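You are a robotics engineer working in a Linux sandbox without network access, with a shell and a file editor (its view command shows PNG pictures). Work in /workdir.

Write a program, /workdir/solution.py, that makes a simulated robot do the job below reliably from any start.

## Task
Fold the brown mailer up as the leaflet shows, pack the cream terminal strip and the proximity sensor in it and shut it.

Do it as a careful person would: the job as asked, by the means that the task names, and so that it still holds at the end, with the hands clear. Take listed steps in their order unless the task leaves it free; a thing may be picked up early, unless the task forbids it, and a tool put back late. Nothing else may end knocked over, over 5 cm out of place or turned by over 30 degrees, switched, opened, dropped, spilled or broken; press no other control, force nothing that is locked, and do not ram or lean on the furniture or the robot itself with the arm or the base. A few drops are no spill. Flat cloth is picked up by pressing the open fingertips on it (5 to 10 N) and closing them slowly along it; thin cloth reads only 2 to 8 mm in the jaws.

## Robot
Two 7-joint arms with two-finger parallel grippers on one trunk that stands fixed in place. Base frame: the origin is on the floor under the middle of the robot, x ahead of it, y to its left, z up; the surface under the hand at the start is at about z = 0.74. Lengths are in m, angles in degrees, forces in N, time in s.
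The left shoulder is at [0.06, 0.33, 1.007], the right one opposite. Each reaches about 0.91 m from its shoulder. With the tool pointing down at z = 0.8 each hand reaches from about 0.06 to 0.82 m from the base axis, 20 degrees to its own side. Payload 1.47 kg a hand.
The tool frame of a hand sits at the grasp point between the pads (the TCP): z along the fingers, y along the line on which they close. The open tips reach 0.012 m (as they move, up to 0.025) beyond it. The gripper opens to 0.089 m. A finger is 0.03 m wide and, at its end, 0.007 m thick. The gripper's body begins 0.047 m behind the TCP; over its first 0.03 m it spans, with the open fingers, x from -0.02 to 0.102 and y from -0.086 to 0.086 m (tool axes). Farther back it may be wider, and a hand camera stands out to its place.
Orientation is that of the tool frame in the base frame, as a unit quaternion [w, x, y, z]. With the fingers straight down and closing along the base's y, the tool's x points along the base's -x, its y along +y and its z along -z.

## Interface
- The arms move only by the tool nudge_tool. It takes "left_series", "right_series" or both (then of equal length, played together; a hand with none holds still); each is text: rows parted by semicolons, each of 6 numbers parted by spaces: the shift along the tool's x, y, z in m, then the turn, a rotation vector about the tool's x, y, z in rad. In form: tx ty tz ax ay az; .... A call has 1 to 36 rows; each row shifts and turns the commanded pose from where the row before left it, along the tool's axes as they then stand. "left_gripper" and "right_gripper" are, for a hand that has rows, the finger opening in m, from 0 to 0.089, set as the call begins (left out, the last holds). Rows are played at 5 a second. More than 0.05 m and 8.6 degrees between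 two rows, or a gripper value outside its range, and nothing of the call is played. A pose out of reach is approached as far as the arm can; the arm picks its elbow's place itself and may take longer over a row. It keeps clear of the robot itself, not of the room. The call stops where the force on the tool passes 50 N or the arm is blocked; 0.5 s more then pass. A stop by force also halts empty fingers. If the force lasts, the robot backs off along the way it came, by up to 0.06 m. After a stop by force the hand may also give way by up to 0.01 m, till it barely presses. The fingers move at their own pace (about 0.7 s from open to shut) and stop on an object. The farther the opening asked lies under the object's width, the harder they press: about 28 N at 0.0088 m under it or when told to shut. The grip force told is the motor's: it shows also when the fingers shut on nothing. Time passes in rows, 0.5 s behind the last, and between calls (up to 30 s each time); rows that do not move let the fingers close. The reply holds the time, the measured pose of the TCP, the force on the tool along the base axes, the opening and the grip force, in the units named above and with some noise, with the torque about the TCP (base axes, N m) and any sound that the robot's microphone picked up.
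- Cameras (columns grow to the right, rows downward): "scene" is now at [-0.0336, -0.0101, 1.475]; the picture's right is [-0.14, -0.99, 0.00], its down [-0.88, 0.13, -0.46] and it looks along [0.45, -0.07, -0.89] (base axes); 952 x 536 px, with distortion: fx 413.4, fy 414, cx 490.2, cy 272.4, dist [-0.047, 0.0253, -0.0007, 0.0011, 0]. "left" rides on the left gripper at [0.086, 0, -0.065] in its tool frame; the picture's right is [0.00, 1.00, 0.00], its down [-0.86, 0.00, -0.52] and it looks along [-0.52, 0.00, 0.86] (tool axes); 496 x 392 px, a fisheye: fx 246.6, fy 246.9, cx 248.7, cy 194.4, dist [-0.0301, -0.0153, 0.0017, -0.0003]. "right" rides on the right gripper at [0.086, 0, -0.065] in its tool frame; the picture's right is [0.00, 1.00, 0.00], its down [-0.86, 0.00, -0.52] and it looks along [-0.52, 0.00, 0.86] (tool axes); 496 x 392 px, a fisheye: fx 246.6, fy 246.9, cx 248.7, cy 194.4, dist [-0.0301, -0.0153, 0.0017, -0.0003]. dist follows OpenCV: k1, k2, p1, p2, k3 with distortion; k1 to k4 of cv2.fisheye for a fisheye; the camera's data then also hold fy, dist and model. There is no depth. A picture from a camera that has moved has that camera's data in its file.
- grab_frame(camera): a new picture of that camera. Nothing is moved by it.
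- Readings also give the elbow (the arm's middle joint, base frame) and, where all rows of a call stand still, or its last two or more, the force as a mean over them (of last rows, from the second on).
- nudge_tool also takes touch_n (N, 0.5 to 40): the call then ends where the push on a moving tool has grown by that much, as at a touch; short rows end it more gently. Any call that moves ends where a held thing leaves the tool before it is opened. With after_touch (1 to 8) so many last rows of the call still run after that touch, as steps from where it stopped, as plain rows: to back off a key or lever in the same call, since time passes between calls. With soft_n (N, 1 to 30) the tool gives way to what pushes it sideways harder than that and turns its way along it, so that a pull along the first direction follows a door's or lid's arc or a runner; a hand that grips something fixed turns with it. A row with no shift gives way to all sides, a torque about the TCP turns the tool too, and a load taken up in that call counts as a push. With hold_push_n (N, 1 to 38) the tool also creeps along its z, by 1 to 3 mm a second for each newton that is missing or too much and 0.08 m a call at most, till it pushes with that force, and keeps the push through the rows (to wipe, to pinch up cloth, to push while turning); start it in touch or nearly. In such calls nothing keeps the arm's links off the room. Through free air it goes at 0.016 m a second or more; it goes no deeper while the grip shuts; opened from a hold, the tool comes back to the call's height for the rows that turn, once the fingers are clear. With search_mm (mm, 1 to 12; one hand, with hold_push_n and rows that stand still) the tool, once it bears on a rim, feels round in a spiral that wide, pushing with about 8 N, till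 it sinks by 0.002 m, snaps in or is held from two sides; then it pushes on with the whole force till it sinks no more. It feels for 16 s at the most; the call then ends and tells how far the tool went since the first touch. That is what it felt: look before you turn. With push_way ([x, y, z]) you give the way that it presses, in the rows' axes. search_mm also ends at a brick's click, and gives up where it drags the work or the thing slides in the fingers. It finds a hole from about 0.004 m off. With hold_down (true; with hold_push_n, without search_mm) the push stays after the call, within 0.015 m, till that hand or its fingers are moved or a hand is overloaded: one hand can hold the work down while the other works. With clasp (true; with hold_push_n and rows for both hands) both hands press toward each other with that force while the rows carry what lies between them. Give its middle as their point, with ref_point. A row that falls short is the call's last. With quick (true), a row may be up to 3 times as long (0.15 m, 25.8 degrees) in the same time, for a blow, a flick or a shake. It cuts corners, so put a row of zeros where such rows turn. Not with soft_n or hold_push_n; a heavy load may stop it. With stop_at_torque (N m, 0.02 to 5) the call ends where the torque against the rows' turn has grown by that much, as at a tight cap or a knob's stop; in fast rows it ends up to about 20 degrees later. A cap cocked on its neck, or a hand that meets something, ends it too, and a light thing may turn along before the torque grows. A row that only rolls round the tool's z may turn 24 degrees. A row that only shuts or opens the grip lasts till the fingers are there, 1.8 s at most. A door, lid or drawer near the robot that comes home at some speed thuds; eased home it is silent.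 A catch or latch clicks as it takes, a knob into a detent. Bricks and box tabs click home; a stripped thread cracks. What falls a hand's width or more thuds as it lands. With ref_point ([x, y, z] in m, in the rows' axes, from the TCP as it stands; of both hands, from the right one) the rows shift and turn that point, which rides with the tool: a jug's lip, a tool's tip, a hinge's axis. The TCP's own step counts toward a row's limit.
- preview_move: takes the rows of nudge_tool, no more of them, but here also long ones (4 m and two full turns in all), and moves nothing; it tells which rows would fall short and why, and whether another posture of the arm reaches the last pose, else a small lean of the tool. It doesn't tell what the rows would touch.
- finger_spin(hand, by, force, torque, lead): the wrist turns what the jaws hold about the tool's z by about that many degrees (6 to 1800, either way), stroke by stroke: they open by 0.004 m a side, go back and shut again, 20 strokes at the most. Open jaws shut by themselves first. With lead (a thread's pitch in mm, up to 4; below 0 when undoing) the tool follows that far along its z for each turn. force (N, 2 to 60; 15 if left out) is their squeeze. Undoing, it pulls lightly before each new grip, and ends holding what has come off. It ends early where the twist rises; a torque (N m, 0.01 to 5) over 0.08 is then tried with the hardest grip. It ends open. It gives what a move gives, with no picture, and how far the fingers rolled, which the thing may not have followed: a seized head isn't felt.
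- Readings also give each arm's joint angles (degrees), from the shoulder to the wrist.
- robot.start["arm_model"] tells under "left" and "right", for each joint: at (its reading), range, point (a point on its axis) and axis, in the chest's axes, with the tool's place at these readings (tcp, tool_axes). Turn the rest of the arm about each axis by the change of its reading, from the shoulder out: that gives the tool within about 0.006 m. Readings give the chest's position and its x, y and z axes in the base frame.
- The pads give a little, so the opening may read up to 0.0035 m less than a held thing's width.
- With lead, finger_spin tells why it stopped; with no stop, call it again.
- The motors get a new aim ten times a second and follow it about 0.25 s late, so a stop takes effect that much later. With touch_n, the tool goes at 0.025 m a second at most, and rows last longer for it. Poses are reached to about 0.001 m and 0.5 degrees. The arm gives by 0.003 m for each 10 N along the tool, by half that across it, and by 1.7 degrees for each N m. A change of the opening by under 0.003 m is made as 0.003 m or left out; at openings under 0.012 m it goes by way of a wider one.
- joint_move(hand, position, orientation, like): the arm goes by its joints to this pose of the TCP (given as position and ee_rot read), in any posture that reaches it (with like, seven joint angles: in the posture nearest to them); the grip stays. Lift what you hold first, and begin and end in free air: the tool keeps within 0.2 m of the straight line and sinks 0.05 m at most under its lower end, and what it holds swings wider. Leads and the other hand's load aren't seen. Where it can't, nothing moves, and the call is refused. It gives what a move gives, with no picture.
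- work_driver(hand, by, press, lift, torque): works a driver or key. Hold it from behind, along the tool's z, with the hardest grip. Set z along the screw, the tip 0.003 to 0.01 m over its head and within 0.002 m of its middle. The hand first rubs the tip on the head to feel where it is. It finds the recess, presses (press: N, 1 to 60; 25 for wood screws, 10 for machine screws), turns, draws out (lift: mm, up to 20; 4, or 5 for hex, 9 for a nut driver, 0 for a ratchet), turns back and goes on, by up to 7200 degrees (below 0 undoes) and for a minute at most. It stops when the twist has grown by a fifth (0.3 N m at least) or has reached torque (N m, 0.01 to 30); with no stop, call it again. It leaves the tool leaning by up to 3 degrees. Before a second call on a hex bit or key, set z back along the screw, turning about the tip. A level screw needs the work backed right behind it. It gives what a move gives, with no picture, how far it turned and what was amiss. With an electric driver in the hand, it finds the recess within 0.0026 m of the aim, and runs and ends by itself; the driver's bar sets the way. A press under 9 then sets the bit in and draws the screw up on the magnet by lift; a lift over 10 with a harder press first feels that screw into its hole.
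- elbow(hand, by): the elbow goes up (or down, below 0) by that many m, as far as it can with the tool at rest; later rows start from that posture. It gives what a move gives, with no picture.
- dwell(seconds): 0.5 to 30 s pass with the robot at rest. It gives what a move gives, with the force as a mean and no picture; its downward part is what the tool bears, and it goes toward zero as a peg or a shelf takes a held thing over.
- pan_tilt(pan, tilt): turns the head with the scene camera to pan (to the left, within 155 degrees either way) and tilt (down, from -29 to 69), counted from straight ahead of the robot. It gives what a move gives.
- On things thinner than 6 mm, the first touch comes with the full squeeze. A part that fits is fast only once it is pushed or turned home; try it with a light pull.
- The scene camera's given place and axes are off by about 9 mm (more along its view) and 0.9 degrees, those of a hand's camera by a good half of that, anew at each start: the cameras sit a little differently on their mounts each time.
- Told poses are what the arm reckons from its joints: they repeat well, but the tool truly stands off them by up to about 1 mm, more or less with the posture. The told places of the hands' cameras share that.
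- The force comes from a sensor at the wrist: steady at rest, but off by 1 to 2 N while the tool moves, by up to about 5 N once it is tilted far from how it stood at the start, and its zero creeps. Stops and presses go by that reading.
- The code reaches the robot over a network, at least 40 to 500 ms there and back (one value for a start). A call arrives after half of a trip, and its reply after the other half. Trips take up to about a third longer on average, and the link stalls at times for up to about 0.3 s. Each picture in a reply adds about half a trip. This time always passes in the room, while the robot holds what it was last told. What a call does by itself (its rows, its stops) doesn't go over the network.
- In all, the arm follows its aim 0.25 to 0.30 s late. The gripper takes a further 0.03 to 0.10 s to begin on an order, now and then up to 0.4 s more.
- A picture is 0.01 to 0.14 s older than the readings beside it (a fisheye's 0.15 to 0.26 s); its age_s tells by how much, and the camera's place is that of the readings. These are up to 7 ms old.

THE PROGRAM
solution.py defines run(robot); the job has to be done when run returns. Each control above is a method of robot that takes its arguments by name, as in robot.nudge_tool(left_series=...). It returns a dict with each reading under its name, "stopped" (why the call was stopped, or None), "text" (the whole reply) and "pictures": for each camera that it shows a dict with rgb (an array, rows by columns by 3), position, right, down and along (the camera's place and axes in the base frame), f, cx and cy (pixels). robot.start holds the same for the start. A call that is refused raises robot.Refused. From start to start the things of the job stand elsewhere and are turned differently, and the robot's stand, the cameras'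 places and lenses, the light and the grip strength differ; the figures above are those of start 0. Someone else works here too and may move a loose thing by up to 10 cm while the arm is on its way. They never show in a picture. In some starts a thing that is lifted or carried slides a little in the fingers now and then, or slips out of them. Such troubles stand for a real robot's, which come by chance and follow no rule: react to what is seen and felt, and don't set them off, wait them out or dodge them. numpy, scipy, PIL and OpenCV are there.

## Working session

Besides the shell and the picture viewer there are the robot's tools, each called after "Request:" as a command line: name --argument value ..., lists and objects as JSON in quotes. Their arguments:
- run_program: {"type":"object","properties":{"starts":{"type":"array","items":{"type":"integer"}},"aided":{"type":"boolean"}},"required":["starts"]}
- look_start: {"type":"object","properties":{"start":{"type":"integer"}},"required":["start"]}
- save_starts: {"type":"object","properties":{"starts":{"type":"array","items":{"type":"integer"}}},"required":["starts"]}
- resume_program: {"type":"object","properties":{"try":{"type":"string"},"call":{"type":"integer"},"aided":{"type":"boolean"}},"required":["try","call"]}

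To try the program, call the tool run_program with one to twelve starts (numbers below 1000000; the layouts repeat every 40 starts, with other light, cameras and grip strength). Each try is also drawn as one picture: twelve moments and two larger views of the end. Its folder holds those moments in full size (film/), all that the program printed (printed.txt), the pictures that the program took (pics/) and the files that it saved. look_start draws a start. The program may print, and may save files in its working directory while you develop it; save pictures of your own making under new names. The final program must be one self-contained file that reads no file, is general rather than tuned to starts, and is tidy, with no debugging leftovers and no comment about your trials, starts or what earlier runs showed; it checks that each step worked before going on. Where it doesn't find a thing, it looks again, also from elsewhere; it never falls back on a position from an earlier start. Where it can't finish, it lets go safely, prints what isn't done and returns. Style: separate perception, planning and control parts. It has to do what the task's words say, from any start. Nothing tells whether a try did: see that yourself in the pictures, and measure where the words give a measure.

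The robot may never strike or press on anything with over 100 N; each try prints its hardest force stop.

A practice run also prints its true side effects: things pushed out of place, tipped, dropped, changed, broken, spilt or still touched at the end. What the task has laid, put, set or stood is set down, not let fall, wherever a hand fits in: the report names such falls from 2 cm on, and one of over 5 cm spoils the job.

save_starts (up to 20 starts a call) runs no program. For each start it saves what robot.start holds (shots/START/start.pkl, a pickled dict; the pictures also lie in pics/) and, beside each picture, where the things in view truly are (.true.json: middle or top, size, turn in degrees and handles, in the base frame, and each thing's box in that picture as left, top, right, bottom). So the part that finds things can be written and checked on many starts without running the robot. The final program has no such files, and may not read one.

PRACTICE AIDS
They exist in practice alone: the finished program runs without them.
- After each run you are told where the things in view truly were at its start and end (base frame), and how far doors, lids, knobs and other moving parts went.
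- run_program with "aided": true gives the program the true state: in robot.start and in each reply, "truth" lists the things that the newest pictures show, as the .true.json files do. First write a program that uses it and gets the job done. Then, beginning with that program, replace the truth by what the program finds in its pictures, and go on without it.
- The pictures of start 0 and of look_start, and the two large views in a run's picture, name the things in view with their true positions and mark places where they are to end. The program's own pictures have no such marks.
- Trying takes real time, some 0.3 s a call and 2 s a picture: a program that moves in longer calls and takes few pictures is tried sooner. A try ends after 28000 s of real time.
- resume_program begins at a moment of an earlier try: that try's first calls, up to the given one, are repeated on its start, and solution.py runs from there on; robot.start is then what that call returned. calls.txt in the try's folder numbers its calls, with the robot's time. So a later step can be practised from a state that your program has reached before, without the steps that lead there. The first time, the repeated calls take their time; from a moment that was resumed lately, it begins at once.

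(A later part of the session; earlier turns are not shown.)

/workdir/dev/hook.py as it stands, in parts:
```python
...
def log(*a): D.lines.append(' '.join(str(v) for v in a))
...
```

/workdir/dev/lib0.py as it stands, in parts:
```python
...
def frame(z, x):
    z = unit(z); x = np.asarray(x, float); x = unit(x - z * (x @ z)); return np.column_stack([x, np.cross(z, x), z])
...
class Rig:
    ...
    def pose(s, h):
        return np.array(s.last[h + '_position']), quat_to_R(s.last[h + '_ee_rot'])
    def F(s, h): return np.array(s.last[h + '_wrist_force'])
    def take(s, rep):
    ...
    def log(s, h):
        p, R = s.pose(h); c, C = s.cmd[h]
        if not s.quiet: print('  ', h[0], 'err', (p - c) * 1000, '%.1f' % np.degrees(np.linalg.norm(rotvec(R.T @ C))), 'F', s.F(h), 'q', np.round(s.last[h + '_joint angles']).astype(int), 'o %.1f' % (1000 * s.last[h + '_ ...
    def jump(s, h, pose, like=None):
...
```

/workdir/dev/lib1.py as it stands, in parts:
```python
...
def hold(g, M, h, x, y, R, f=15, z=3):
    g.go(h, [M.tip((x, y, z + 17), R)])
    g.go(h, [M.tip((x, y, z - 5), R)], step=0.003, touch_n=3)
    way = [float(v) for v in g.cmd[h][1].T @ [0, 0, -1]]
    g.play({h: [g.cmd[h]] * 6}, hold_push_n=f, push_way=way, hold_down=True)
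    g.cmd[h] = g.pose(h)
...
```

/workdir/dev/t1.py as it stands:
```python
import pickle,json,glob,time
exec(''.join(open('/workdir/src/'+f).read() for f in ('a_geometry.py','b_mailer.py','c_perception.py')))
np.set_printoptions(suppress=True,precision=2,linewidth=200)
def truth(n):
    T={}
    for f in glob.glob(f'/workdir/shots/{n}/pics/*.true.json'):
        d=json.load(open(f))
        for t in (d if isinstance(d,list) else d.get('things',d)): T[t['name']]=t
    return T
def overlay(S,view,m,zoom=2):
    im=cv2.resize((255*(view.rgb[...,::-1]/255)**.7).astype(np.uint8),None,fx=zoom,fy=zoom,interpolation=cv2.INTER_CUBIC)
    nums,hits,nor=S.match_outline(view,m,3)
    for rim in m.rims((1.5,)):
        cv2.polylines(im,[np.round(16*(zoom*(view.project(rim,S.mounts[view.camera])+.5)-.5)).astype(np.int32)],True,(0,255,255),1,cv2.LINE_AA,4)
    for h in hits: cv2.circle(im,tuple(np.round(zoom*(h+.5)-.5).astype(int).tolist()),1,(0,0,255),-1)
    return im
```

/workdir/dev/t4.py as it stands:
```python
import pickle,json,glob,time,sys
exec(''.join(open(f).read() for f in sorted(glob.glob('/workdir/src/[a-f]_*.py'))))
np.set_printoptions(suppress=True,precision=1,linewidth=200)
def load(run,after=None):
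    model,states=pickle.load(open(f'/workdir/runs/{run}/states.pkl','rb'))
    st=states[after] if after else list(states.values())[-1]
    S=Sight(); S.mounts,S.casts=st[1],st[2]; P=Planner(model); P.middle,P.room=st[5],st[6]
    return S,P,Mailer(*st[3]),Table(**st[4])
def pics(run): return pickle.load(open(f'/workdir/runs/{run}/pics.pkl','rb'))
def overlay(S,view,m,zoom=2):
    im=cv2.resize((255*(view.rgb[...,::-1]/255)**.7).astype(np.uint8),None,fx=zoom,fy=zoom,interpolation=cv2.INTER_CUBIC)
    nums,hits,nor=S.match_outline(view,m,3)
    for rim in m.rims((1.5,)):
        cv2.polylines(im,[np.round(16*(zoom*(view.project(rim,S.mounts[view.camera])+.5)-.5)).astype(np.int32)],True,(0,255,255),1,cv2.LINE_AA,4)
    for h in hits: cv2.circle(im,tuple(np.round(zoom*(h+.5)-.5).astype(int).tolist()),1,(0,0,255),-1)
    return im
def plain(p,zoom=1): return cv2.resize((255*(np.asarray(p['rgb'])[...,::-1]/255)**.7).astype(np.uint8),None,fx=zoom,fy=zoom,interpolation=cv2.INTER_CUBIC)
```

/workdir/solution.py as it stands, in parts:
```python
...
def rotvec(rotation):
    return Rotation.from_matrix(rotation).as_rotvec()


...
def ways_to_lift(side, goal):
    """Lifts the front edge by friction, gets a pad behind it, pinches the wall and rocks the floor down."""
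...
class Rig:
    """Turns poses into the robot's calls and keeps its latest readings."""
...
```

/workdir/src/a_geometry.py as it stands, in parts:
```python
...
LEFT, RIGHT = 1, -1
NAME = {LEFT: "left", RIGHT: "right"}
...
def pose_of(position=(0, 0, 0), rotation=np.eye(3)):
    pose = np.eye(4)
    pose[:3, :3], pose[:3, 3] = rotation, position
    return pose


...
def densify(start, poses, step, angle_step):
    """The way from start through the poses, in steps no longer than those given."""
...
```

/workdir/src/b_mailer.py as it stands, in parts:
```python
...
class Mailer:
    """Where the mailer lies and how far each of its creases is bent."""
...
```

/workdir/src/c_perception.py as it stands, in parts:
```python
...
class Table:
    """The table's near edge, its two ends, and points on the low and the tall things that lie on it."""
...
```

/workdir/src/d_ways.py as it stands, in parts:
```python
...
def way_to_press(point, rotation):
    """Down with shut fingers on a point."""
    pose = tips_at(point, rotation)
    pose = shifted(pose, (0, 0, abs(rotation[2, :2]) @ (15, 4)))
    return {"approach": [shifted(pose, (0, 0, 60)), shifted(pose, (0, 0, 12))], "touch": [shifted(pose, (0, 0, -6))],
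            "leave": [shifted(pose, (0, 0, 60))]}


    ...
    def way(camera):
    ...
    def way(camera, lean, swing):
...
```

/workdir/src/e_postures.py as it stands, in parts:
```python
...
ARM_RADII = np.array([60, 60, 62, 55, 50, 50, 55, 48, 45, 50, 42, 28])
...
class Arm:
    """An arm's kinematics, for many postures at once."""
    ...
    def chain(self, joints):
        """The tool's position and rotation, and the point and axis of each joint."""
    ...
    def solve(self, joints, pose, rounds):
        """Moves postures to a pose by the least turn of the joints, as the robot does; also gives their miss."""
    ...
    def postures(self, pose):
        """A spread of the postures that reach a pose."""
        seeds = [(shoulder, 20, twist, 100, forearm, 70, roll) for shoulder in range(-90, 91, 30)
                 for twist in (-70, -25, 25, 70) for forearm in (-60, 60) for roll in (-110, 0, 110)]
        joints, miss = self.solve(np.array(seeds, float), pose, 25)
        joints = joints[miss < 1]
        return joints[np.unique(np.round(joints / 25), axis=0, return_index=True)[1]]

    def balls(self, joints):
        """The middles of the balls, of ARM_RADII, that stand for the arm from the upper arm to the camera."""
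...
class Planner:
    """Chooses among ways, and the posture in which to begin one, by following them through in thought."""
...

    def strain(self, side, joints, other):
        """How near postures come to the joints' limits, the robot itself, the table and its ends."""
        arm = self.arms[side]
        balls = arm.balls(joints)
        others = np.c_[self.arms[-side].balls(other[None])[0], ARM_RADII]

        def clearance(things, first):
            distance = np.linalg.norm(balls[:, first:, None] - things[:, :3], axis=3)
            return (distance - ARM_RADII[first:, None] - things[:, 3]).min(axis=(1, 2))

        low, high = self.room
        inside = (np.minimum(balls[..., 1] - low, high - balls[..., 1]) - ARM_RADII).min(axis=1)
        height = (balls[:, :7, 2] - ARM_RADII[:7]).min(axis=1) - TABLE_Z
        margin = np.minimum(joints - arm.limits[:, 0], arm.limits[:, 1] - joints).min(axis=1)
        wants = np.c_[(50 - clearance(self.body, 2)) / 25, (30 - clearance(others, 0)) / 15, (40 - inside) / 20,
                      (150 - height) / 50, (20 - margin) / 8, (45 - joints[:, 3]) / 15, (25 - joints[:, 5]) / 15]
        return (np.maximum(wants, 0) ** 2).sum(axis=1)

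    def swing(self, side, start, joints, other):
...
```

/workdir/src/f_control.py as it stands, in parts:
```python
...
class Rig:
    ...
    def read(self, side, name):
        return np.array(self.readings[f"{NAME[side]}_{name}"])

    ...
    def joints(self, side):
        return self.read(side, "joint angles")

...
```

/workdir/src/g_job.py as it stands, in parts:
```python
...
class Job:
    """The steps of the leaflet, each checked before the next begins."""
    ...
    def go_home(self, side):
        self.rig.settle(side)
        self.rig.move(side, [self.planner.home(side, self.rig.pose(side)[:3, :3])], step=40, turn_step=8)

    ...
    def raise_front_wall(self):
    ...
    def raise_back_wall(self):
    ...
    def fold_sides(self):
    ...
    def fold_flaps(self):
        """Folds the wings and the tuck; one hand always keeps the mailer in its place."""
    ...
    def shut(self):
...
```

View /workdir/runs/045_start13/film.png

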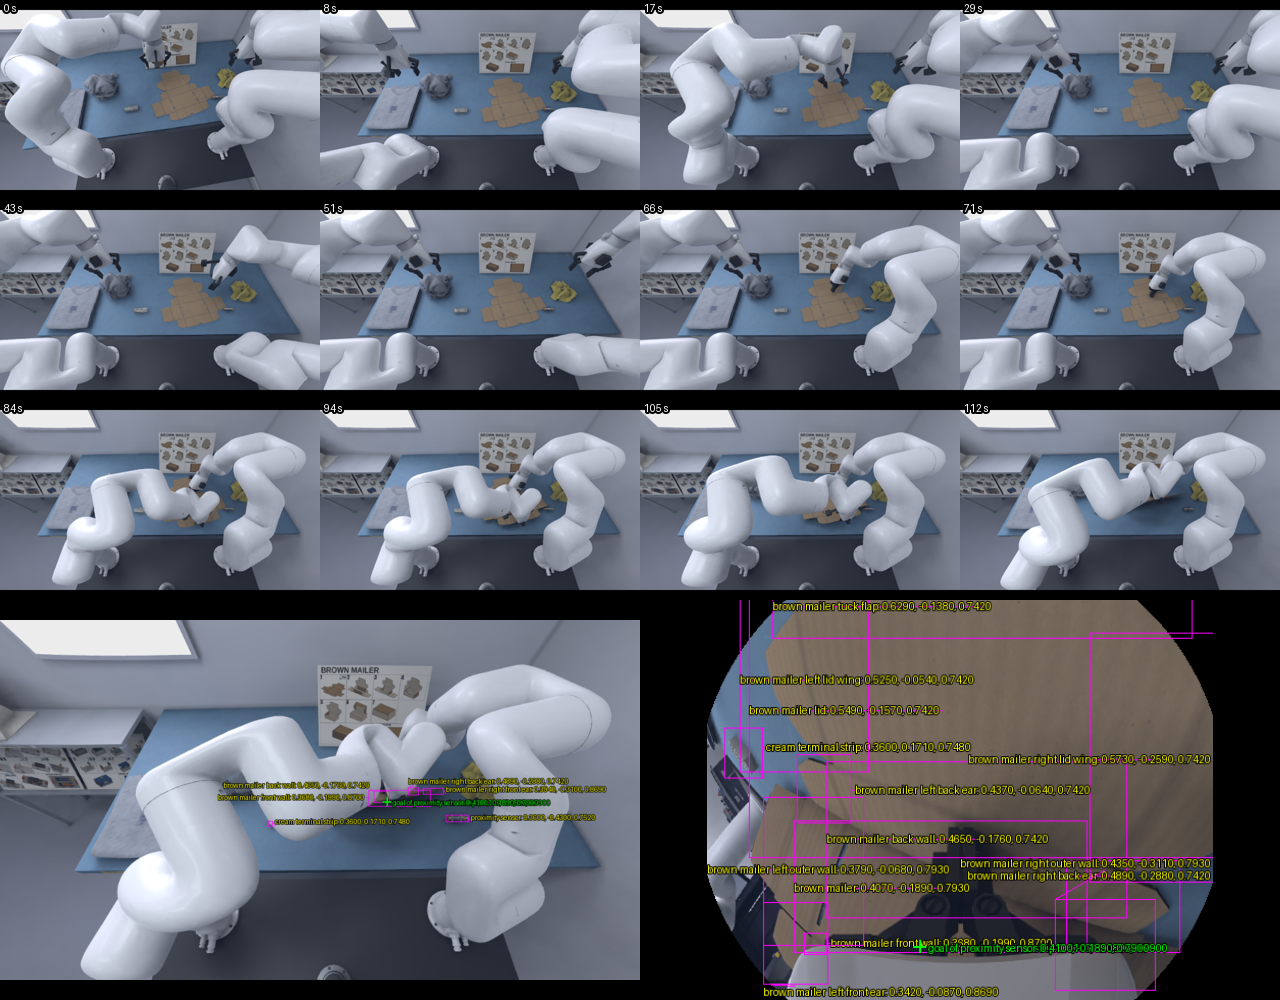

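```bash
cd /workdir; cat > /tmp/a.py <<'E'
exec(open('/workdir/dev/t1.py').read())
for n in (6,13):
    T=truth(n)
    for k,t in T.items():
        if 'mailer ' not in k: print(n,k,{a:b for a,b in t.items() if a!='name'})
E
python3 /tmp/a.py | cut -c1-300; cat dev/t2.py | head -40; cat dev/t3.py | head -40
```

```text
6 brown mailer {'centre': [0.385, -0.051, 0.741], 'size': [0.186, 0.113, 0.003], 'yaw': -93.0, 'tilt': 0, 'foot_top_z': [0.74, 0.743], 'box': [94, 80, 209, 161]}
6 cream terminal strip {'centre': [0.385, 0.306, 0.748], 'size': [0.088, 0.03, 0.016], 'yaw': -76.0, 'tilt': 0, 'foot_top_z': [0.74, 0.756], 'box': [338, 109, 390, 144]}
6 proximity sensor {'centre': [0.378, -0.373, 0.752], 'size': [0.071, 0.028, 0.024], 'yaw': -107.0, 'tilt': 0, 'foot_top_z': [0.74, 0.764], 'box': [18, 129, 42, 151]}
13 brown mailer {'centre': [0.374, -0.197, 0.741], 'size': [0.186, 0.113, 0.003], 'yaw': -77.0, 'tilt': 0, 'foot_top_z': [0.74, 0.743], 'box': [36, -30, 208, 117]}
13 cream terminal strip {'centre': [0.36, 0.171, 0.748], 'size': [0.088, 0.03, 0.016], 'yaw': -88.0, 'tilt': 0, 'foot_top_z': [0.74, 0.756], 'box': [368, 12, 443, 64]}
13 proximity sensor {'centre': [0.36, -0.43, 0.752], 'size': [0.071, 0.028, 0.024], 'yaw': -90.0, 'tilt': 0, 'foot_top_z': [0.74, 0.764], 'box': [0, 59, 30, 93]}
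13 yellow cloth {'centre': [0.516, -0.579, 0.757], 'corners': [[0.468, -0.671, 0.741], [0.597, -0.634, 0.741], [0.617, -0.554, 0.748], [0.467, -0.479, 0.741]], 'top_z': 0.795, 'own_corners': [[0.617, -0.554, 0.748], [0.597, -0.634, 0.741], [0.464, -0.615, 0.741], [0.467, -0.479, 0.741]], 'lies_open'
exec(open('/workdir/dev/t1.py').read())
exec(''.join(open('/workdir/src/'+f).read() for f in ('d_ways.py','e_postures.py')))
ST=pickle.load(open('/workdir/shots/0/start.pkl','rb'))
PL=Planner(ST)
def flat(way,m,upto=None):
    out=[]
    for k,leg in way.items():
        out+=[m.frame@p for p in leg]
        if k==upto: break
    return out
class Sim:
    def __init__(s,m,room=(-650,650),verbose=False):
        s.m=m; PL.middle=m.y; PL.room=(m.y+room[0],m.y+room[1]+300); s.log=[]; s.v=verbose
        s.q={1:np.array([38.0,-20.4,-15.3,121.3,-5.4,78.5,-155.2]),-1:np.array([-21.7,15.0,45.6,102.2,-11.6,67.7,-152.7])}
        for k in NAME:
            p,R,_,_=PL.arms[k].chain(s.q[k][None]); s.go(k,[PL.home(k,R[0])])
    def pose(s,k):
        p,R,_,_=PL.arms[k].chain(s.q[k][None]); return pose_of(p[0],R[0])
    def go(s,k,poses): s.q[k]=PL.follow(k,s.q[k][None],[s.pose(k)]+poses,s.q[-k])[1][0]
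    def do(s,name,k,ways,upto=None):
        o=PL.rank(k,[flat(w,s.m) for w in ways],s.q[k],s.q[-k]); c,n,q=o[0]
        sw=PL.swing(k,s.q[k],q[None],s.q[-k])[0]
        s.log.append((name,k,n,c)); s.q[k]=q
        if s.v: print('%-8s %+d way %d cost %.1f swing %.1f'%(name,k,n,c,sw),q.round())
        s.go(k,flat(ways[n],s.m,upto))
        if not upto: s.back(k)
    def back(s,k): s.go(k,[PL.home(k,s.pose(k)[:3,:3])])
def sequence(m,A=None,**kw):
    A=A or (1 if m.y>=0 else -1); s=Sim(m,**kw); B=-A
    s.do('holdo',B,ways_to_hold_outer_wall(B),'touch'); s.do('back',A,ways_to_bend_back_wall(A,37)); s.back(B)
    s.do('pfront',A,ways_to_pinch_front(A,83),'set'); s.do('ears',B,ways_to_fold_ears(B,{'front':89.5,'back':77}))
    s.do('ptuck',B,ways_to_pinch_tuck(B,77),'set'); s.back(A)
    s.do('ears',A,ways_to_fold_ears(A,{'front':83,'back':91})); s.do('roll',A,ways_to_roll_in(A))
    s.do('pfront',A,ways_to_pinch_front(A,88),'set'); s.back(B); s.do('roll',B,ways_to_roll_in(B)); s.back(A)
    s.do('tuck',A,ways_to_fold_tuck(A),'set'); s.do('wing',B,ways_to_fold_wing(B),'squeeze'); s.back(A)
    s.do('wing',A,ways_to_fold_wing(A),'squeeze'); s.back(B); s.do('top',B,ways_to_hold_wall_top(B),'touch'); s.back(A)
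    s.do('lid',A,ways_to_lower_lid(A))
    return s.log
exec(open('/workdir/dev/t1.py').read())
P=Plan(-135,-240,880,960,.5)
acc=np.zeros((880,960,3));w=np.zeros((880,960));tin=np.zeros((880,960))
for n in (0,16,20):
    pics,T=pickle.load(open(f'/workdir/runs/042_start{n}/pics.pkl','rb'))
    views=[View(c,p) for c,p in pics]
    S=Sight()
    m=S.search_blank(views[0]); m,sh=S.fit([views[0]],m)
    m,sh=S.fit(views,m,slack=30,calibrate=True,reaches=(24,12,6,3,2))
    print(n,np.array([m.x,m.y,m.yaw]),np.array(sh),[round(v[6],2) for v in S.mounts.values()],[ (t['centre'],t['yaw']+90) for t in T if t['name']=='brown mailer'])
    pts=P.points(1.8); pts[...,2]-=TABLE_Z; pts=apply(m.frame,pts)
    for v in views[1:7]:
        px=v.project(pts,S.mounts[v.camera]); ok=(px[...,1]>3)&(px[...,1]<230)&(np.hypot(px[...,0]-248,px[...,1]-195)<230)
        t=sample(v.tint,px); card=np.median(t[250:300,440:520]); 
        acc+=sample(v.rgb,px)*ok[...,None]; w+=ok
im=(acc/np.maximum(w,1)[...,None]); im=(im+im[:,::-1])/2
np.save('/tmp/blank.npy',im)
im=np.clip(im*1.3,0,255).astype(np.uint8)[...,::-1].copy()
for rim in RIMS.values():
    cv2.polylines(im,[np.round(16*P.pixels(rim)).astype(np.int32)],True,(0,0,255),1,cv2.LINE_AA,4)
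im=cv2.resize(im[:,440:],None,fx=1.6,fy=1.6,interpolation=cv2.INTER_CUBIC)
cv2.imwrite('/workdir/v/s.png',im)
```

```bash
cd /workdir; cat > dev/dry.py <<'E'
"""Kinematic dry run of the job's planning on a fake robot."""
import pickle,json,glob,time,sys,copy
exec(''.join(open(f).read() for f in sorted(glob.glob('/workdir/src/[a-z]_*.py'))))
np.set_printoptions(suppress=True,precision=1,linewidth=200)
def truth(n):
    T={}
    for f in glob.glob(f'/workdir/shots/{n}/pics/*.true.json'):
        d=json.load(open(f))
        for t in (d if isinstance(d,list) else d.get('things',d)): T[t['name']]=t
    return T
class Fake:
    class Refused(Exception): pass
    def __init__(s,n):
        s.start=pickle.load(open(f'/workdir/shots/{n}/start.pkl','rb')); s.arms={k:Arm(s.start,k) for k in NAME}
        s.q={k:np.array(s.start[NAME[k]+'_joint angles']) for k in NAME}; s.miss=0; s.start.update(s.reply())
    def pose(s,k):
        p,R,_,_=s.arms[k].chain(s.q[k][None]); return pose_of(p[0],R[0])
    def reply(s,stopped=None):
        r={'stopped':stopped,'text':'heard: click'}
        for k,n in NAME.items():
            P=s.pose(k); x,y,z,w=Rotation.from_matrix(P[:3,:3]).as_quat()
            r.update({n+'_position':P[:3,3]/1000,n+'_ee_rot':[w,x,y,z],n+'_opening':.003,n+'_wrist_force':np.random.randn(3),n+'_joint angles':s.q[k].copy()})
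        return r
    def nudge_tool(s,touch_n=None,**a):
        for k,n in NAME.items():
            if n+'_series' in a:
                P=s.pose(k); rows=a[n+'_series'].split(';')
                for row in rows[:max(1,len(rows)-2)] if touch_n else rows:
                    v=np.array(row.split(),float); P=P@pose_of(1000*v[:3],Rotation.from_rotvec(v[3:]).as_matrix())
                    q,miss=s.arms[k].solve(s.q[k][None],P,5); s.q[k]=q[0]; s.miss=max(s.miss,miss[0])
        return s.reply('touch' if touch_n and touch_n!=8 else None)
    def joint_move(s,hand,position,orientation,like):
        s.q[LEFT if hand=='left' else RIGHT]=np.array(like); return s.reply()
    def preview_move(s,**a): return {'text':'','stopped':None}
    def dwell(s,**a): return s.reply()
    pan_tilt=dwell
holds_card=lambda *a: True
holds=lambda *a: True
TERMS='body other room height limit elbow wrist'.split()
def why(P,side,option,frame,others):
    """The worst term of each kind along an option's way."""
    arm=P.arms[side]; q=option.joints[None]; other=others[None]; pose=option.home; out={}
    for name,leg in option.way.items():
        other=others.get(name,other)
        for p in densify(pose,[frame@x for x in leg],40,10):
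            q,miss=arm.solve(q,p,3); w=np.r_[P.wants(side,q,other)[0],np.sqrt(2*miss[0])]
            for t,v in zip(TERMS+['miss'],w):
                if v>out.get(t,(0.8,))[0]: out[t]=(v,name)
        pose=frame@leg[-1]
    return ' '.join('%s %.0f@%s'%(t,v*v,n) for t,(v,n) in out.items())
class Dry(Job):
    def __init__(s,n,place=None):
        s.fake=Fake(n); super().__init__(s.fake); s.T=truth(n); s.log=[]
        m=s.T['brown mailer']; s.mailer=Mailer(1000*m['centre'][0],1000*m['centre'][1],(m['yaw']+180)%180-90)
        if place: s.mailer=Mailer(*place,{'front':85,'back':40})
        s.planner.middle=s.mailer.y; s.planner.room=(-668,756); s.table=Table(s.mailer.x-150,s.planner.room,np.zeros((0,2)),np.zeros((0,2)))
        for k in NAME: s.go_home(k)
    def find_mailer(s,*a,**k): return 0
    def look(s,*a): return None
    def fold_ear(s,*a): super().fold_ear(*a); return True
    def set_out(s,side,ways,opening,frame=None,others=None,**k):
        keep=Planner.options; got=[]
        def spy(P,side,ways,frame,start,others,*b,**c):
            o=keep(P,side,ways,frame,start,others,*b,**c); got[:]=[o,frame,others]; return o
        Planner.options=spy; s.fake.miss=0
        f=sys._getframe(1)
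        while f.f_code.co_name in('approach','hold_down','pinch'): f=f.f_back
        try: return super().set_out(side,ways,opening,frame,others,**k)
        finally:
            Planner.options=keep; o=got[0][0]
            s.log.append((f.f_code.co_name,NAME[side][0],[w is o.way for w in ways].index(True),o.cost,o.joints.round(),why(s.planner,side,o,got[1],got[2]) if o.cost>3 else ''))
    def show(s,tag,above=4):
        print(tag,'max %.1f'%max(l[3] for l in s.log),flush=True)
        for l in s.log:
            if l[3]>above: print('     %s %s way %d cost %.1f %s %s'%l,flush=True)
WORST_COST=1e9
E
python3 - <<'E'
import re
p='/workdir/src/e_postures.py'; s=open(p).read()
s=s.replace('''    def strain(self, side, joints, other):
        """How near postures come to the joints' limits, the robot itself, the table and its ends."""''','''    def wants(self, side, joints, other):
        """How near postures come to the robot itself, the table and its ends, and the joints' limits."""''')
s=s.replace('''        wants = np.c_[(50 - clearance(self.body, 2)) / 25, (30 - clearance(others, 0)) / 15, (40 - inside) / 20,
                      (150 - height) / 50, (20 - margin) / 8, (45 - joints[:, 3]) / 15, (25 - joints[:, 5]) / 15]
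        return (np.maximum(wants, 0) ** 2).sum(axis=1)
''','''        return np.c_[(50 - clearance(self.body, 2)) / 25, (30 - clearance(others, 0)) / 15, (40 - inside) / 20,
                     (150 - height) / 50, (20 - margin) / 8, (45 - joints[:, 3]) / 15, (25 - joints[:, 5]) / 15]

    def strain(self, side, joints, other):
        return (np.maximum(self.wants(side, joints, other), 0) ** 2).sum(axis=1)
''')
open(p,'w').write(s)
E
cat > /tmp/a.py <<'E'
exec(open('/workdir/dev/dry.py').read())
Dry.fold_wing_=Job.fold_wing
def rest(j):
    j.raise_back_wall(); j.fold_sides(); j.fold_flaps(); j.shut()
import builtins
for n,place in ((6,(431,13,6.3)),(8,(431,-72,0))):
    t=time.time(); j=Dry(n,place)
    j.rig.opening=lambda side: 7.0
    rest(j); j.show((n,place),-1); print(time.time()-t)
j=Dry(13); j.raise_front_wall(); j.show(13,-1)
E
python3 /tmp/a.py
```

```text
(6, (431, 13, 6.3)) max 28.3
     raise_back_wall r way 0 cost 0.5 [ -9. -20.  -6. 125.  26.  88.  65.] 
     raise_back_wall l way 0 cost 1.0 [ 21. -27. -31. 126.   7.  79.  88.] 
     pinch_front l way 0 cost 1.2 [ 50. -44. -49. 128. -14.  75. 105.] 
     fold_ears r way 0 cost 0.6 [-11. -20. -11. 134.  50.  85. 154.] 
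     pinch_front r way 0 cost 0.6 [-60. -31.  35. 125.  36.  90.  50.] 
     fold_ears l way 0 cost 0.9 [-29. -22.   2. 136.  56.  81. 156.] 
     fold_sides l way 0 cost 0.4 [  8. -27. -20. 128.  12.  74.  83.] 
     roll_in r way 1 cost 2.3 [-59. -26.  29. 137.  66.  93. -44.] 
     pinch_front r way 0 cost 4.7 [ 114.   31. -140.  123.   35.   95.   50.] 
     roll_in l way 0 cost 1.8 [  69.  -88.  -65.  139.  -32.   62. -142.] 
     fold_flaps l way 0 cost 3.4 [ 15.  -5. -47. 136.  66. 104.  47.] 
     fold_wing r way 0 cost 28.3 [  45.  -16.  -69.  132.   52.   97. -128.] 
     fold_wing l way 0 cost 0.4 [  -7.   -8.  -24.  135.   63.  100. -131.] 
     fold_flaps r way 0 cost 0.3 [  84.   37. -124.  122.   56.  120.  -52.] 
     shut l way 0 cost 4.0 [-60. -26.  39. 119.  13.  92.  70.] body 2@free wrist 1@lower other 1@leave
6.347528696060181
(8, (431, -72, 0)) max 4.2
     raise_back_wall l way 0 cost 0.6 [  5. -25. -10. 130.  26.  78.  80.] 
     raise_back_wall r way 0 cost 0.9 [  8. -22. -25. 123.  10.  83.  74.] 
     pinch_front r way 0 cost 0.5 [-64. -27.  33. 123.  33.  88.  51.] 
     fold_ears l way 0 cost 0.8 [-35. -27.  18. 139.  64.  82. 157.] 
     pinch_front l way 0 cost 0.5 [-45. -32.  31. 128.  37.  84.  65.] 
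     fold_ears r way 0 cost 0.6 [-32. -17.   1. 131.  52.  89. 151.] 
     fold_sides r way 0 cost 0.3 [  8. -24. -24. 125.  11.  77.  74.] 
     roll_in l way 1 cost 2.8 [-53. -35.  33. 143.  76.  86. -36.] 
     pinch_front l way 0 cost 0.5 [-51. -33.  35. 126.  37.  89.  65.] 
     roll_in r way 1 cost 4.1 [-75. -25.  36. 134.  67.  96. -45.] body 2@roll
     fold_flaps r way 0 cost 0.7 [-14.   2. -22. 129.  62. 114.  44.] 
     fold_wing l way 0 cost 0.5 [ -12.  -12.   -7.  139.   68.   96. -130.] 
     fold_wing r way 0 cost 0.3 [ -23.   -2.  -13.  128.   58.  109. -135.] 
     fold_flaps l way 0 cost 0.4 [-16. -22.   4. 132.  45.  85. -23.] 
     shut r way 0 cost 4.2 [-66. -26.  41. 118.  11.  91.  60.] wrist 3@lower
6.5371994972229
13 max 5.1
     raise_front_wall r way 0 cost 0.4 [ -7. -10. -12. 112.  10. 105. -35.] 
     raise_front_wall l way 0 cost 5.1 [ 77. -49. -48. 126. -38.  89. 143.] limit 2@scoop body 1@scoop
```

```bash
cd /workdir; python3 - <<'E'
p='/workdir/src/e_postures.py'; s=open(p).read()
s=s.replace('''        """A spread of the postures that reach a pose."""''','''        """A spread of the postures that reach a pose without the upper arm twisted round."""''')
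s=s.replace("joints = joints[miss < 1]\n","joints = joints[(miss < 1) & (abs(joints[:, 2]) < 85)]\n")
open(p,'w').write(s)
E
cat > /tmp/a.py <<'E'
exec(open('/workdir/dev/dry.py').read())
def rest(j):
    j.raise_back_wall(); j.fold_sides(); j.fold_flaps(); j.shut()
if sys.argv[1]=='0':
  for x in (410,445,520):
    for y in (0,-90,-170,90):
      for yaw in (-6,6):
        j=Dry(6,(x,y,yaw)); j.rig.opening=lambda side: 7.0
        rest(j); j.show((x,y,yaw),6)
else:
  for n in range(40):
    j=Dry(n); m=j.mailer; j.raise_front_wall(); j.show((n,round(m.x),round(m.y),m.yaw),4)
E
export OMP_NUM_THREADS=1 OPENBLAS_NUM_THREADS=1; python3 /tmp/a.py 0 > /tmp/o0 2>&1 & python3 /tmp/a.py 1 > /tmp/o1 2>&1; wait; cat /tmp/o0 /tmp/o1
```

```text
(410, 0, -6) max 3.7
(410, 0, 6) max 7.1
     shut l way 0 cost 7.1 [-61. -28.  41. 119.  14.  92.  70.] body 6@lower
(410, -90, -6) max 3.1
(410, -90, 6) max 6.1
     shut r way 1 cost 6.1 [-87. -30.  52. 115.  27. 103.  45.] body 4@lower limit 4@leave
(410, -170, -6) max 5.9
(410, -170, 6) max 11.3
     roll_in r way 1 cost 11.3 [-46. -18.  12. 133.  57.  90. -44.] room 10@approach wrist 3@roll
     shut r way 0 cost 11.2 [-91. -41.  54. 117.  25.  96.  39.] body 6@lower limit 6@leave miss 1@leave
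(410, 90, -6) max 5.1
(410, 90, 6) max 3.6
(445, 0, -6) max 57.2
     fold_flaps l way 0 cost 57.2 [ 39.   2. -71. 130.  61. 115.  43.] 
(445, 0, 6) max 107.2
     pinch_front r way 0 cost 107.2 [-112.  -65.   52.  117.   57.  126.   23.] body 9@leave limit 1@approach
(445, -90, -6) max 4.4
(445, -90, 6) max 25.1
     pinch_front l way 0 cost 25.1 [ 17. -27. -14. 130.  14.  73.  96.] 
(445, -170, -6) max 6.0
     shut r way 0 cost 6.0 [-84. -35.  52. 117.  21.  95.  56.] body 5@lower limit 2@leave
(445, -170, 6) max 11.4
     roll_in r way 1 cost 11.4 [-83. -25.  43. 131.  65. 102. -50.] room 10@approach other 6@roll
(445, 90, -6) max 25.1
     pinch_front r way 0 cost 25.1 [ 16. -28. -14. 130.  14.  73.  96.] 
(445, 90, 6) max 4.3
(520, 0, -6) max 3.1
(520, 0, 6) max 4.0
(520, -90, -6) max 2.4
(520, -90, 6) max 2.1
(520, -170, -6) max 5.6
(520, -170, 6) max 11.4
     roll_in r way 1 cost 11.4 [-32. -17.   1. 133.  55.  87. -42.] room 10@approach wrist 3@roll
     fold_flaps r way 0 cost 10.2 [-36.   4.  -0. 126.  57. 118.  42.] 
(520, 90, -6) max 2.1
(520, 90, 6) max 3.4
(0, 330, 32, 13.0) max 2.5
(1, 361, -122, -21.0) max 1.8
(2, 376, -91, 26.0) max 3.3
(3, 388, -78, 11.0) max 3.9
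(4, 568, -58, 1.0) max 1.5
(5, 374, -154, 7.0) max 2.9
(6, 385, -51, -3.0) max 2.8
(7, 429, -163, -3.0) max 1.6
(8, 312, -92, -9.0) max 4.6
     raise_front_wall r way 0 cost 4.6 [-38. -26.  18. 127.   9.  74.  75.] limit 2@lay
(9, 347, -180, -16.0) max 1.7
(10, 419, -51, 28.0) max 2.9
(11, 305, 19, -5.0) max 2.1
(12, 480, -134, -22.0) max 1.7
(13, 374, -197, 13.0) max 5.1
     raise_front_wall l way 0 cost 5.1 [ 77. -49. -48. 126. -38.  89. 143.] limit 2@scoop body 1@scoop
(14, 487, -87, 11.0) max 1.6
(15, 362, 35, 10.0) max 2.7
(16, 595, 32, 18.0) max 1.5
(17, 355, -159, -19.0) max 1.6
(18, 469, -58, 3.0) max 1.7
(19, 425, -171, -24.0) max 1.7
(20, 375, -201, -36.0) max 1.8
(21, 427, -158, -18.0) max 1.6
(22, 408, -49, -6.0) max 43.4
     raise_front_wall r way 0 cost 11.9 [-107.  -39.   62.  112.   39.  119.  -49.] 
     raise_front_wall l way 0 cost 43.4 [ 49. -37. -38. 128. -23.  79. 104.] other 42@free limit 2@scoop
(23, 381, 3, -3.0) max 3.6
(24, 457, -58, -4.0) max 1.7
(25, 430, -70, 2.0) max 2.0
(26, 374, -82, 24.0) max 2.9
(27, 364, -103, 5.0) max 3.7
(28, 372, -46, 20.0) max 3.2
(29, 575, -38, -7.0) max 1.6
(30, 458, -246, 25.0) max 1.9
(31, 552, -3, 6.0) max 1.6
(32, 348, -97, 20.0) max 4.4
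     raise_front_wall r way 0 cost 4.4 [-55. -29.  30. 126.  18.  77.  39.] limit 2@scoop
(33, 414, -132, 17.0) max 2.2
(34, 356, -31, -17.0) max 2.3
(35, 315, -8, -14.0) max 2.1
(36, 381, -82, 28.0) max 2.7
(37, 429, -71, -4.0) max 1.8
(38, 418, -62, 11.0) max 2.1
(39, 456, -56, 14.0) max 2.6
```

```bash
cd /workdir; sed -n 40,46p runs/045_start13/log.txt | cut -c1-200; cat src/[a-f]_*.py > solution.py; cat >> solution.py <<'E'

def run(robot):
    import time
    rig=Rig(robot); side=LEFT
    m=Mailer(374.6,-196.8,13.07); goal=Mailer(440,-120,0)
    way=ways_to_lift(side,np.linalg.solve(m.frame,goal.frame))[0]
    poses=[m.frame@p for leg in way.values() for p in leg]
    names=[k for k,leg in way.items() for p in leg]
    idx=np.unique(np.linspace(0,len(poses)-1,36).round().astype(int))
    part=[poses[i] for i in idx]; print([names[i] for i in idx])
    steps = [np.linalg.solve(before, after) for before, after in zip([rig.aims[side]] + part, part)]
    rows = [" ".join(f"{value:.6f}" for value in (*step[:3, 3] / 1000, *rotvec(step[:3, :3]))) for step in steps]
    print(rig.joints(LEFT),rig.joints(RIGHT))
    for n in (36,20,8):
        t=time.time()
        try:
            r=robot.preview_move(left_series='; '.join(rows[:n])); print({k:v for k,v in r.items() if k!='pictures'},time.time()-t)
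        except robot.Refused as e: print('refused',e)
E
```

```text
 43    75s set_out                    l join p[159.1 476.1 307.9] o88.8 f[-0.1  0.1 -0.1] T(375 -197 z1 y13.0 t0) 
 44    77s set_out                    l nudg p[160.1 476.1 296.7] o40.5 f[ 0.   0.2 -0.2] T(375 -197 z1 y13.0 t0) 
       PLAN left way 0 cost 8.3 [ 70. -44. -45. 126. -33.  85. 139.]
 45    84s lift_front_edge/approach   l nudg p[-87.9  26.8  13.3] o40.5 f[-0.1 -0.3  0.2] T(375 -197 z1 y13.0 t0) 
 46    85s lift_front_edge/touch      l nudg p[-87.9  27.5   5.1] o40.5 f[ 0.1 -0.   0.1] T(375 -197 z1 y13.0 t0) STOP stopped in row 5 (left hand): the force on the tool changed by as much as was ask
 47    89s lift_front_edge/seat       l nudg p[-98.3  26.4   2.5] o40.8 f[-2.1  0.5 -0.6] T(375 -197 z1 y13.0 t0) 
 48    90s lift_front_edge            l dwel p[-97.6  26.1   2.4] o40.8 f[-2.1  0.4 -0.5] T(376 -197 z1 y13.0 t0) 
```

Request:
resume_program --try "045_start13" --call 44

```text
start 13: the program ran to its end; ended at 77 s after 3 calls; force stops 0; side effects: spares box back is still touched; picture: runs/046_start13/film.png
truly, at the start (base frame, m): brown mailer middle [0.374, -0.197, 0.741], turned -77.0 degrees; cream terminal strip middle [0.36, 0.171, 0.748], turned -88.0 degrees; brown mailer inside top [0.378, -0.196, 0.743], turned -77.0 degrees; proximity sensor middle [0.36, -0.43, 0.752], turned -90.0 degrees; brown mailer left lid wing middle [0.521, -0.055, 0.741], turned to 0.0 degrees (shut 90.0, open 0.0); brown mailer left back ear middle [0.433, -0.065, 0.741], turned to 0.0 degrees (shut 90.0, open 0.0); brown mailer lid middle [0.544, -0.158, 0.741], turned to -0.0 degrees (shut 90.0, open 0.0); brown mailer back wall middle [0.46, -0.177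, 0.741], turned to -0.0 degrees (shut 90.0, open 0.0); brown mailer left outer wall middle [0.346, -0.075, 0.741], turned to -0.0 degrees (shut 90.0, open 0.0); brown mailer tuck flap middle [0.624, -0.139, 0.741], turned to -0.0 degrees (shut 90.0, open 0.0); brown mailer left wall top middle [0.338, -0.041, 0.741], turned to 0.0 degrees (shut 90.0, open 0.0); brown mailer right inner wall middle [0.417, -0.386, 0.741], turned to 0.0 degrees (shut 90.0, open 0.0); brown mailer left inner wall middle [0.33, -0.008, 0.741], turned to 0.0 degrees (shut 90.0, open 0.0); yellow cloth middle [0.516, -0.579, 0.757], its own corners [[0.617, -0.554, 0.748], [0.597, -0.634, 0.741], [0.464, -0.615, 0.741], [0.467, -0.479, 0.741]], 29% lying open; brown mailer right wall top middle [0.41, -0.353, 0.741], turned to 0.0 degrees (shut 90.0, open 0.0); brown mailer right outer wall middle [0.402, -0.319, 0.741], turned to -0.0 degrees (shut 90.0, open 0.0)
truly, at the end (base frame, m): brown mailer middle [0.375, -0.197, 0.742], turned -77.0 degrees; cream terminal strip middle [0.36, 0.171, 0.748], turned -88.0 degrees; brown mailer inside top [0.379, -0.196, 0.743], turned -77.0 degrees; proximity sensor middle [0.36, -0.43, 0.752], turned -90.0 degrees; brown mailer back wall middle [0.461, -0.177, 0.741], turned to -0.0 degrees (shut 90.0, open 0.0); brown mailer lid middle [0.545, -0.157, 0.741], turned to 0.0 degrees (shut 90.0, open 0.0); brown mailer right back ear middle [0.485, -0.289, 0.742], turned to 0.0 degrees (shut 90.0, open 0.0); brown mailer right lid wing middle [0.569, -0.26, 0.742], turned to 0.1 degrees (shut 90.0, open 0.0); brown mailer left back ear middle [0.433, -0.065, 0.742], turned to 0.0 degrees (shut 90.0, open 0.0); brown mailer left lid wing middle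 [0.521, -0.055, 0.742], turned to 0.1 degrees (shut 90.0, open 0.0); brown mailer right outer wall middle [0.403, -0.319, 0.742], turned to 0.0 degrees (shut 90.0, open 0.0); brown mailer tuck flap middle [0.625, -0.138, 0.742], turned to -0.0 degrees (shut 90.0, open 0.0); brown mailer right wall top middle [0.411, -0.352, 0.742], turned to -0.0 degrees (shut 90.0, open 0.0); brown mailer left outer wall middle [0.346, -0.075, 0.742], turned to -0.0 degrees (shut 90.0, open 0.0); brown mailer front wall middle [0.289, -0.217, 0.742], turned to -0.0 degrees (shut 90.0, open 0.0); brown mailer right inner wall middle [0.419, -0.386, 0.742], turned to -0.0 degrees (shut 90.0, open 0.0)
truly, parts that move: brown mailer left lid wing turns from 90 (shut) to 0 (open) degrees: 0 at the start, 0 to 0.1 on the way, 0.1 at the end; brown mailer left back ear turns from 90 (shut) to 0 (open) degrees: 0 at the start, 0 to 0 on the way, 0 at the end; brown mailer lid turns from 90 (shut) to 0 (open) degrees: -0 at the start, -0 to -0 on the way, 0 at the end; brown mailer back wall turns from 90 (shut) to 0 (open) degrees: -0 at the start, -0 to -0 on the way, -0 at the end; brown mailer left outer wall turns from 90 (shut) to 0 (open) degrees: -0 at the start, -0 to -0 on the way, -0 at the end; brown mailer tuck flap turns from 90 (shut) to 0 (open) degrees: -0 at the start, -0 to -0 on the way, -0 at the end; brown mailer left wall top turns from 90 (shut) to 0 (open) degrees: 0 at the start, 0 to 0 on the way, 0 at the end; brown mailer right inner wall turns from 90 (shut) to 0 (open) degrees: 0 at the start, 0 to 0 on the way, -0 at the end
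['approach', 'seat', 'lift 10', 'lift 10', 'lift 24', 'lift 24', 'lift 24', 'lift 38', 'lift 38', 'lift 52', 'lift 52', 'lift 52', 'lower', 'lower', 'scoop', 'scoop', 'scoop', 'scoop', 'scoop', 'scoop', 'rock', 'rock', 'rock', 'rock', 'lay', 'lay', 'lay', 'lay', 'bend', 'bend', 'bend', 'bend', 'ease', 'ease', 'ease', 'leave']
[ 64.6 -40.5 -42.5 126.4 -29.5  82.8 135.2] [ 24.3  28.6 -17.6 115.6  35.3  62.5 -33.4]
{'stopped': None, 'text': 'left hand would fall short: row 12, 20, 21 (row 12: the arm would meet the other arm; short by 0.004 m and 0.0 degrees; another posture of the arm reaches the last pose)', 'left hand would fall short': 'row 12, 20, 21 (row 12: the arm would meet the other arm; short by 0.004 m and 0.0 degrees; another posture of the arm reaches the last pose)'} 1.1362652778625488
{'stopped': None, 'text': 'left hand would fall short: row 12, 20 (row 12: the arm would meet the other arm; short by 0.004 m and 0.0 degrees; no clear posture reaches the last pose from here; it does with the tool turned by [-3.0, 15.0, 0.0] degrees about the base axes)', 'left hand would fall short': 'row 12, 20 (row 12: the arm would meet the other arm; short by 0.004 m and 0.0 degrees; no clear posture reaches the last pose from here; it does with the tool turned by [-3.0, 15.0, 0.0] degrees about the base axes)'} 0.8871726989746094
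{'stopped': None, 'text': 'every row is in reach', 'every row is in reach': ''} 0.24298763275146484
```

```bash
cd /workdir; cat > /tmp/a.py <<'E'
exec(open('/workdir/dev/t4.py').read())
S,P,m,t=load('045_start13')
m=Mailer(374.6,-196.8,13.07); goal=Mailer(440,-120,0); side=LEFT
way=ways_to_lift(side,np.linalg.solve(m.frame,goal.frame))[0]
poses=[m.frame@p for leg in way.values() for p in leg]
names=[k for k,leg in way.items() for p in leg]
idx=np.unique(np.linspace(0,len(poses)-1,36).round().astype(int))
q=np.array([[64.6,-40.5,-42.5,126.4,-29.5,82.8,135.2]]); o=np.array([24.3,28.6,-17.6,115.6,35.3,62.5,-33.4])
A=P.arms[LEFT]; p,R,_,_=A.chain(q); cur=pose_of(p[0],R[0]); ob=P.arms[RIGHT].balls(o[None])[0]
for r,i in enumerate(idx[:26]):
    for x in densify(cur,[poses[i]],30,8): q,miss=A.solve(q,x,4)
    cur=poses[i]; b=A.balls(q)[0]
    d=np.linalg.norm(b[:,None]-ob[None],axis=2)-ARM_RADII[:,None]-ARM_RADII[None]
    print(r+1,names[i],q[0].round(),'clear %.0f'%d.min(),np.unravel_index(d.argmin(),d.shape))
print(ob); print(b)
E
python3 /tmp/a.py
```

```text
1 approach [ 89.  29. -23. 105.   8.  47. 166.] clear 72 (np.int64(7), np.int64(4))
2 seat [ 90.  34. -21. 106.  11.  41. 167.] clear 87 (np.int64(7), np.int64(0))
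3 lift 10 [ 89.  35. -21. 106.  11.  41. 166.] clear 93 (np.int64(7), np.int64(0))
4 lift 10 [ 89.  33. -22. 106.  10.  42. 166.] clear 87 (np.int64(7), np.int64(0))
5 lift 24 [ 89.  32. -22. 106.   9.  44. 166.] clear 81 (np.int64(7), np.int64(0))
6 lift 24 [ 89.  30. -23. 105.   9.  46. 166.] clear 77 (np.int64(7), np.int64(0))
7 lift 24 [ 89.  29. -24. 104.   8.  48. 166.] clear 66 (np.int64(7), np.int64(4))
8 lift 38 [ 89.  28. -24. 104.   8.  50. 165.] clear 53 (np.int64(7), np.int64(4))
9 lift 38 [ 88.  27. -25. 102.   7.  52. 165.] clear 41 (np.int64(7), np.int64(4))
10 lift 52 [ 87.  26. -25. 101.   7.  54. 164.] clear 29 (np.int64(7), np.int64(4))
11 lift 52 [ 86.  25. -25. 100.   7.  56. 163.] clear 18 (np.int64(7), np.int64(4))
12 lift 52 [ 85.  25. -26.  98.   7.  58. 161.] clear 7 (np.int64(7), np.int64(4))
13 lower [ 87.  25. -25. 100.   7.  56. 163.] clear 20 (np.int64(7), np.int64(4))
14 lower [ 88.  26. -25. 102.   7.  53. 164.] clear 36 (np.int64(7), np.int64(4))
15 scoop [ 96.  35. -27. 107.   0.  40. 175.] clear 71 (np.int64(7), np.int64(0))
16 scoop [ 95.  32. -29. 106.  -1.  44. 174.] clear 61 (np.int64(7), np.int64(0))
17 scoop [ 95.  29. -30. 105.  -1.  47. 172.] clear 63 (np.int64(7), np.int64(2))
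18 scoop [ 93.  28. -30. 103.  -1.  50. 170.] clear 45 (np.int64(7), np.int64(4))
19 scoop [ 89.  27. -31. 100.  -1.  53. 165.] clear 15 (np.int64(7), np.int64(4))
20 scoop [ 86.  28. -31.  97.   0.  54. 161.] clear -3 (np.int64(7), np.int64(4))
21 rock [ 76.  28. -26.  92.  13.  60. 150.] clear 4 (np.int64(7), np.int64(4))
22 rock [ 79.  24. -26. 100.  13.  52. 151.] clear 19 (np.int64(7), np.int64(4))
23 rock [ 81.  21. -25. 108.  15.  44. 151.] clear 40 (np.int64(7), np.int64(4))
24 rock [ 82.  19. -24. 114.  17.  36. 151.] clear 65 (np.int64(7), np.int64(4))
25 lay [ 86.  18. -23. 119.  16.  31. 155.] clear 83 (np.int64(7), np.int64(4))
26 lay [ 87.  20. -22. 120.  18.  27. 155.] clear 99 (np.int64(7), np.int64(4))
[[ 124.  -301.  1135.7]
 [ 187.9 -272.1 1264.4]
 [ 234.4 -268.5 1240.4]
 [ 336.5 -253.9 1232.3]
 [ 388.8 -255.9 1164.6]
 [ 441.2 -257.8 1096.9]
 [ 504.  -260.2 1015.6]
 [ 570.6 -275.7  982.5]
 [ 544.9 -251.2  919.8]
 [ 518.1 -225.7  854.6]
 [ 494.9 -203.6  798. ]
 [ 591.7 -190.   817.6]]
[[  62.7  280.4 1144.9]
 [  65.7  230.7 1282.6]
 [  87.9  186.1 1266.1]
 [ 130.    91.7 1265.7]
 [ 160.4   43.4 1201.8]
 [ 190.8   -4.9 1138. ]
 [ 227.2  -62.9 1061.4]
 [ 272.8 -120.6 1080.5]
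 [ 279.3 -138.2 1011. ]
 [ 286.2 -156.5  938.6]
 [ 292.1 -172.4  875.9]
 [ 269.4  -77.9  898.5]]
```

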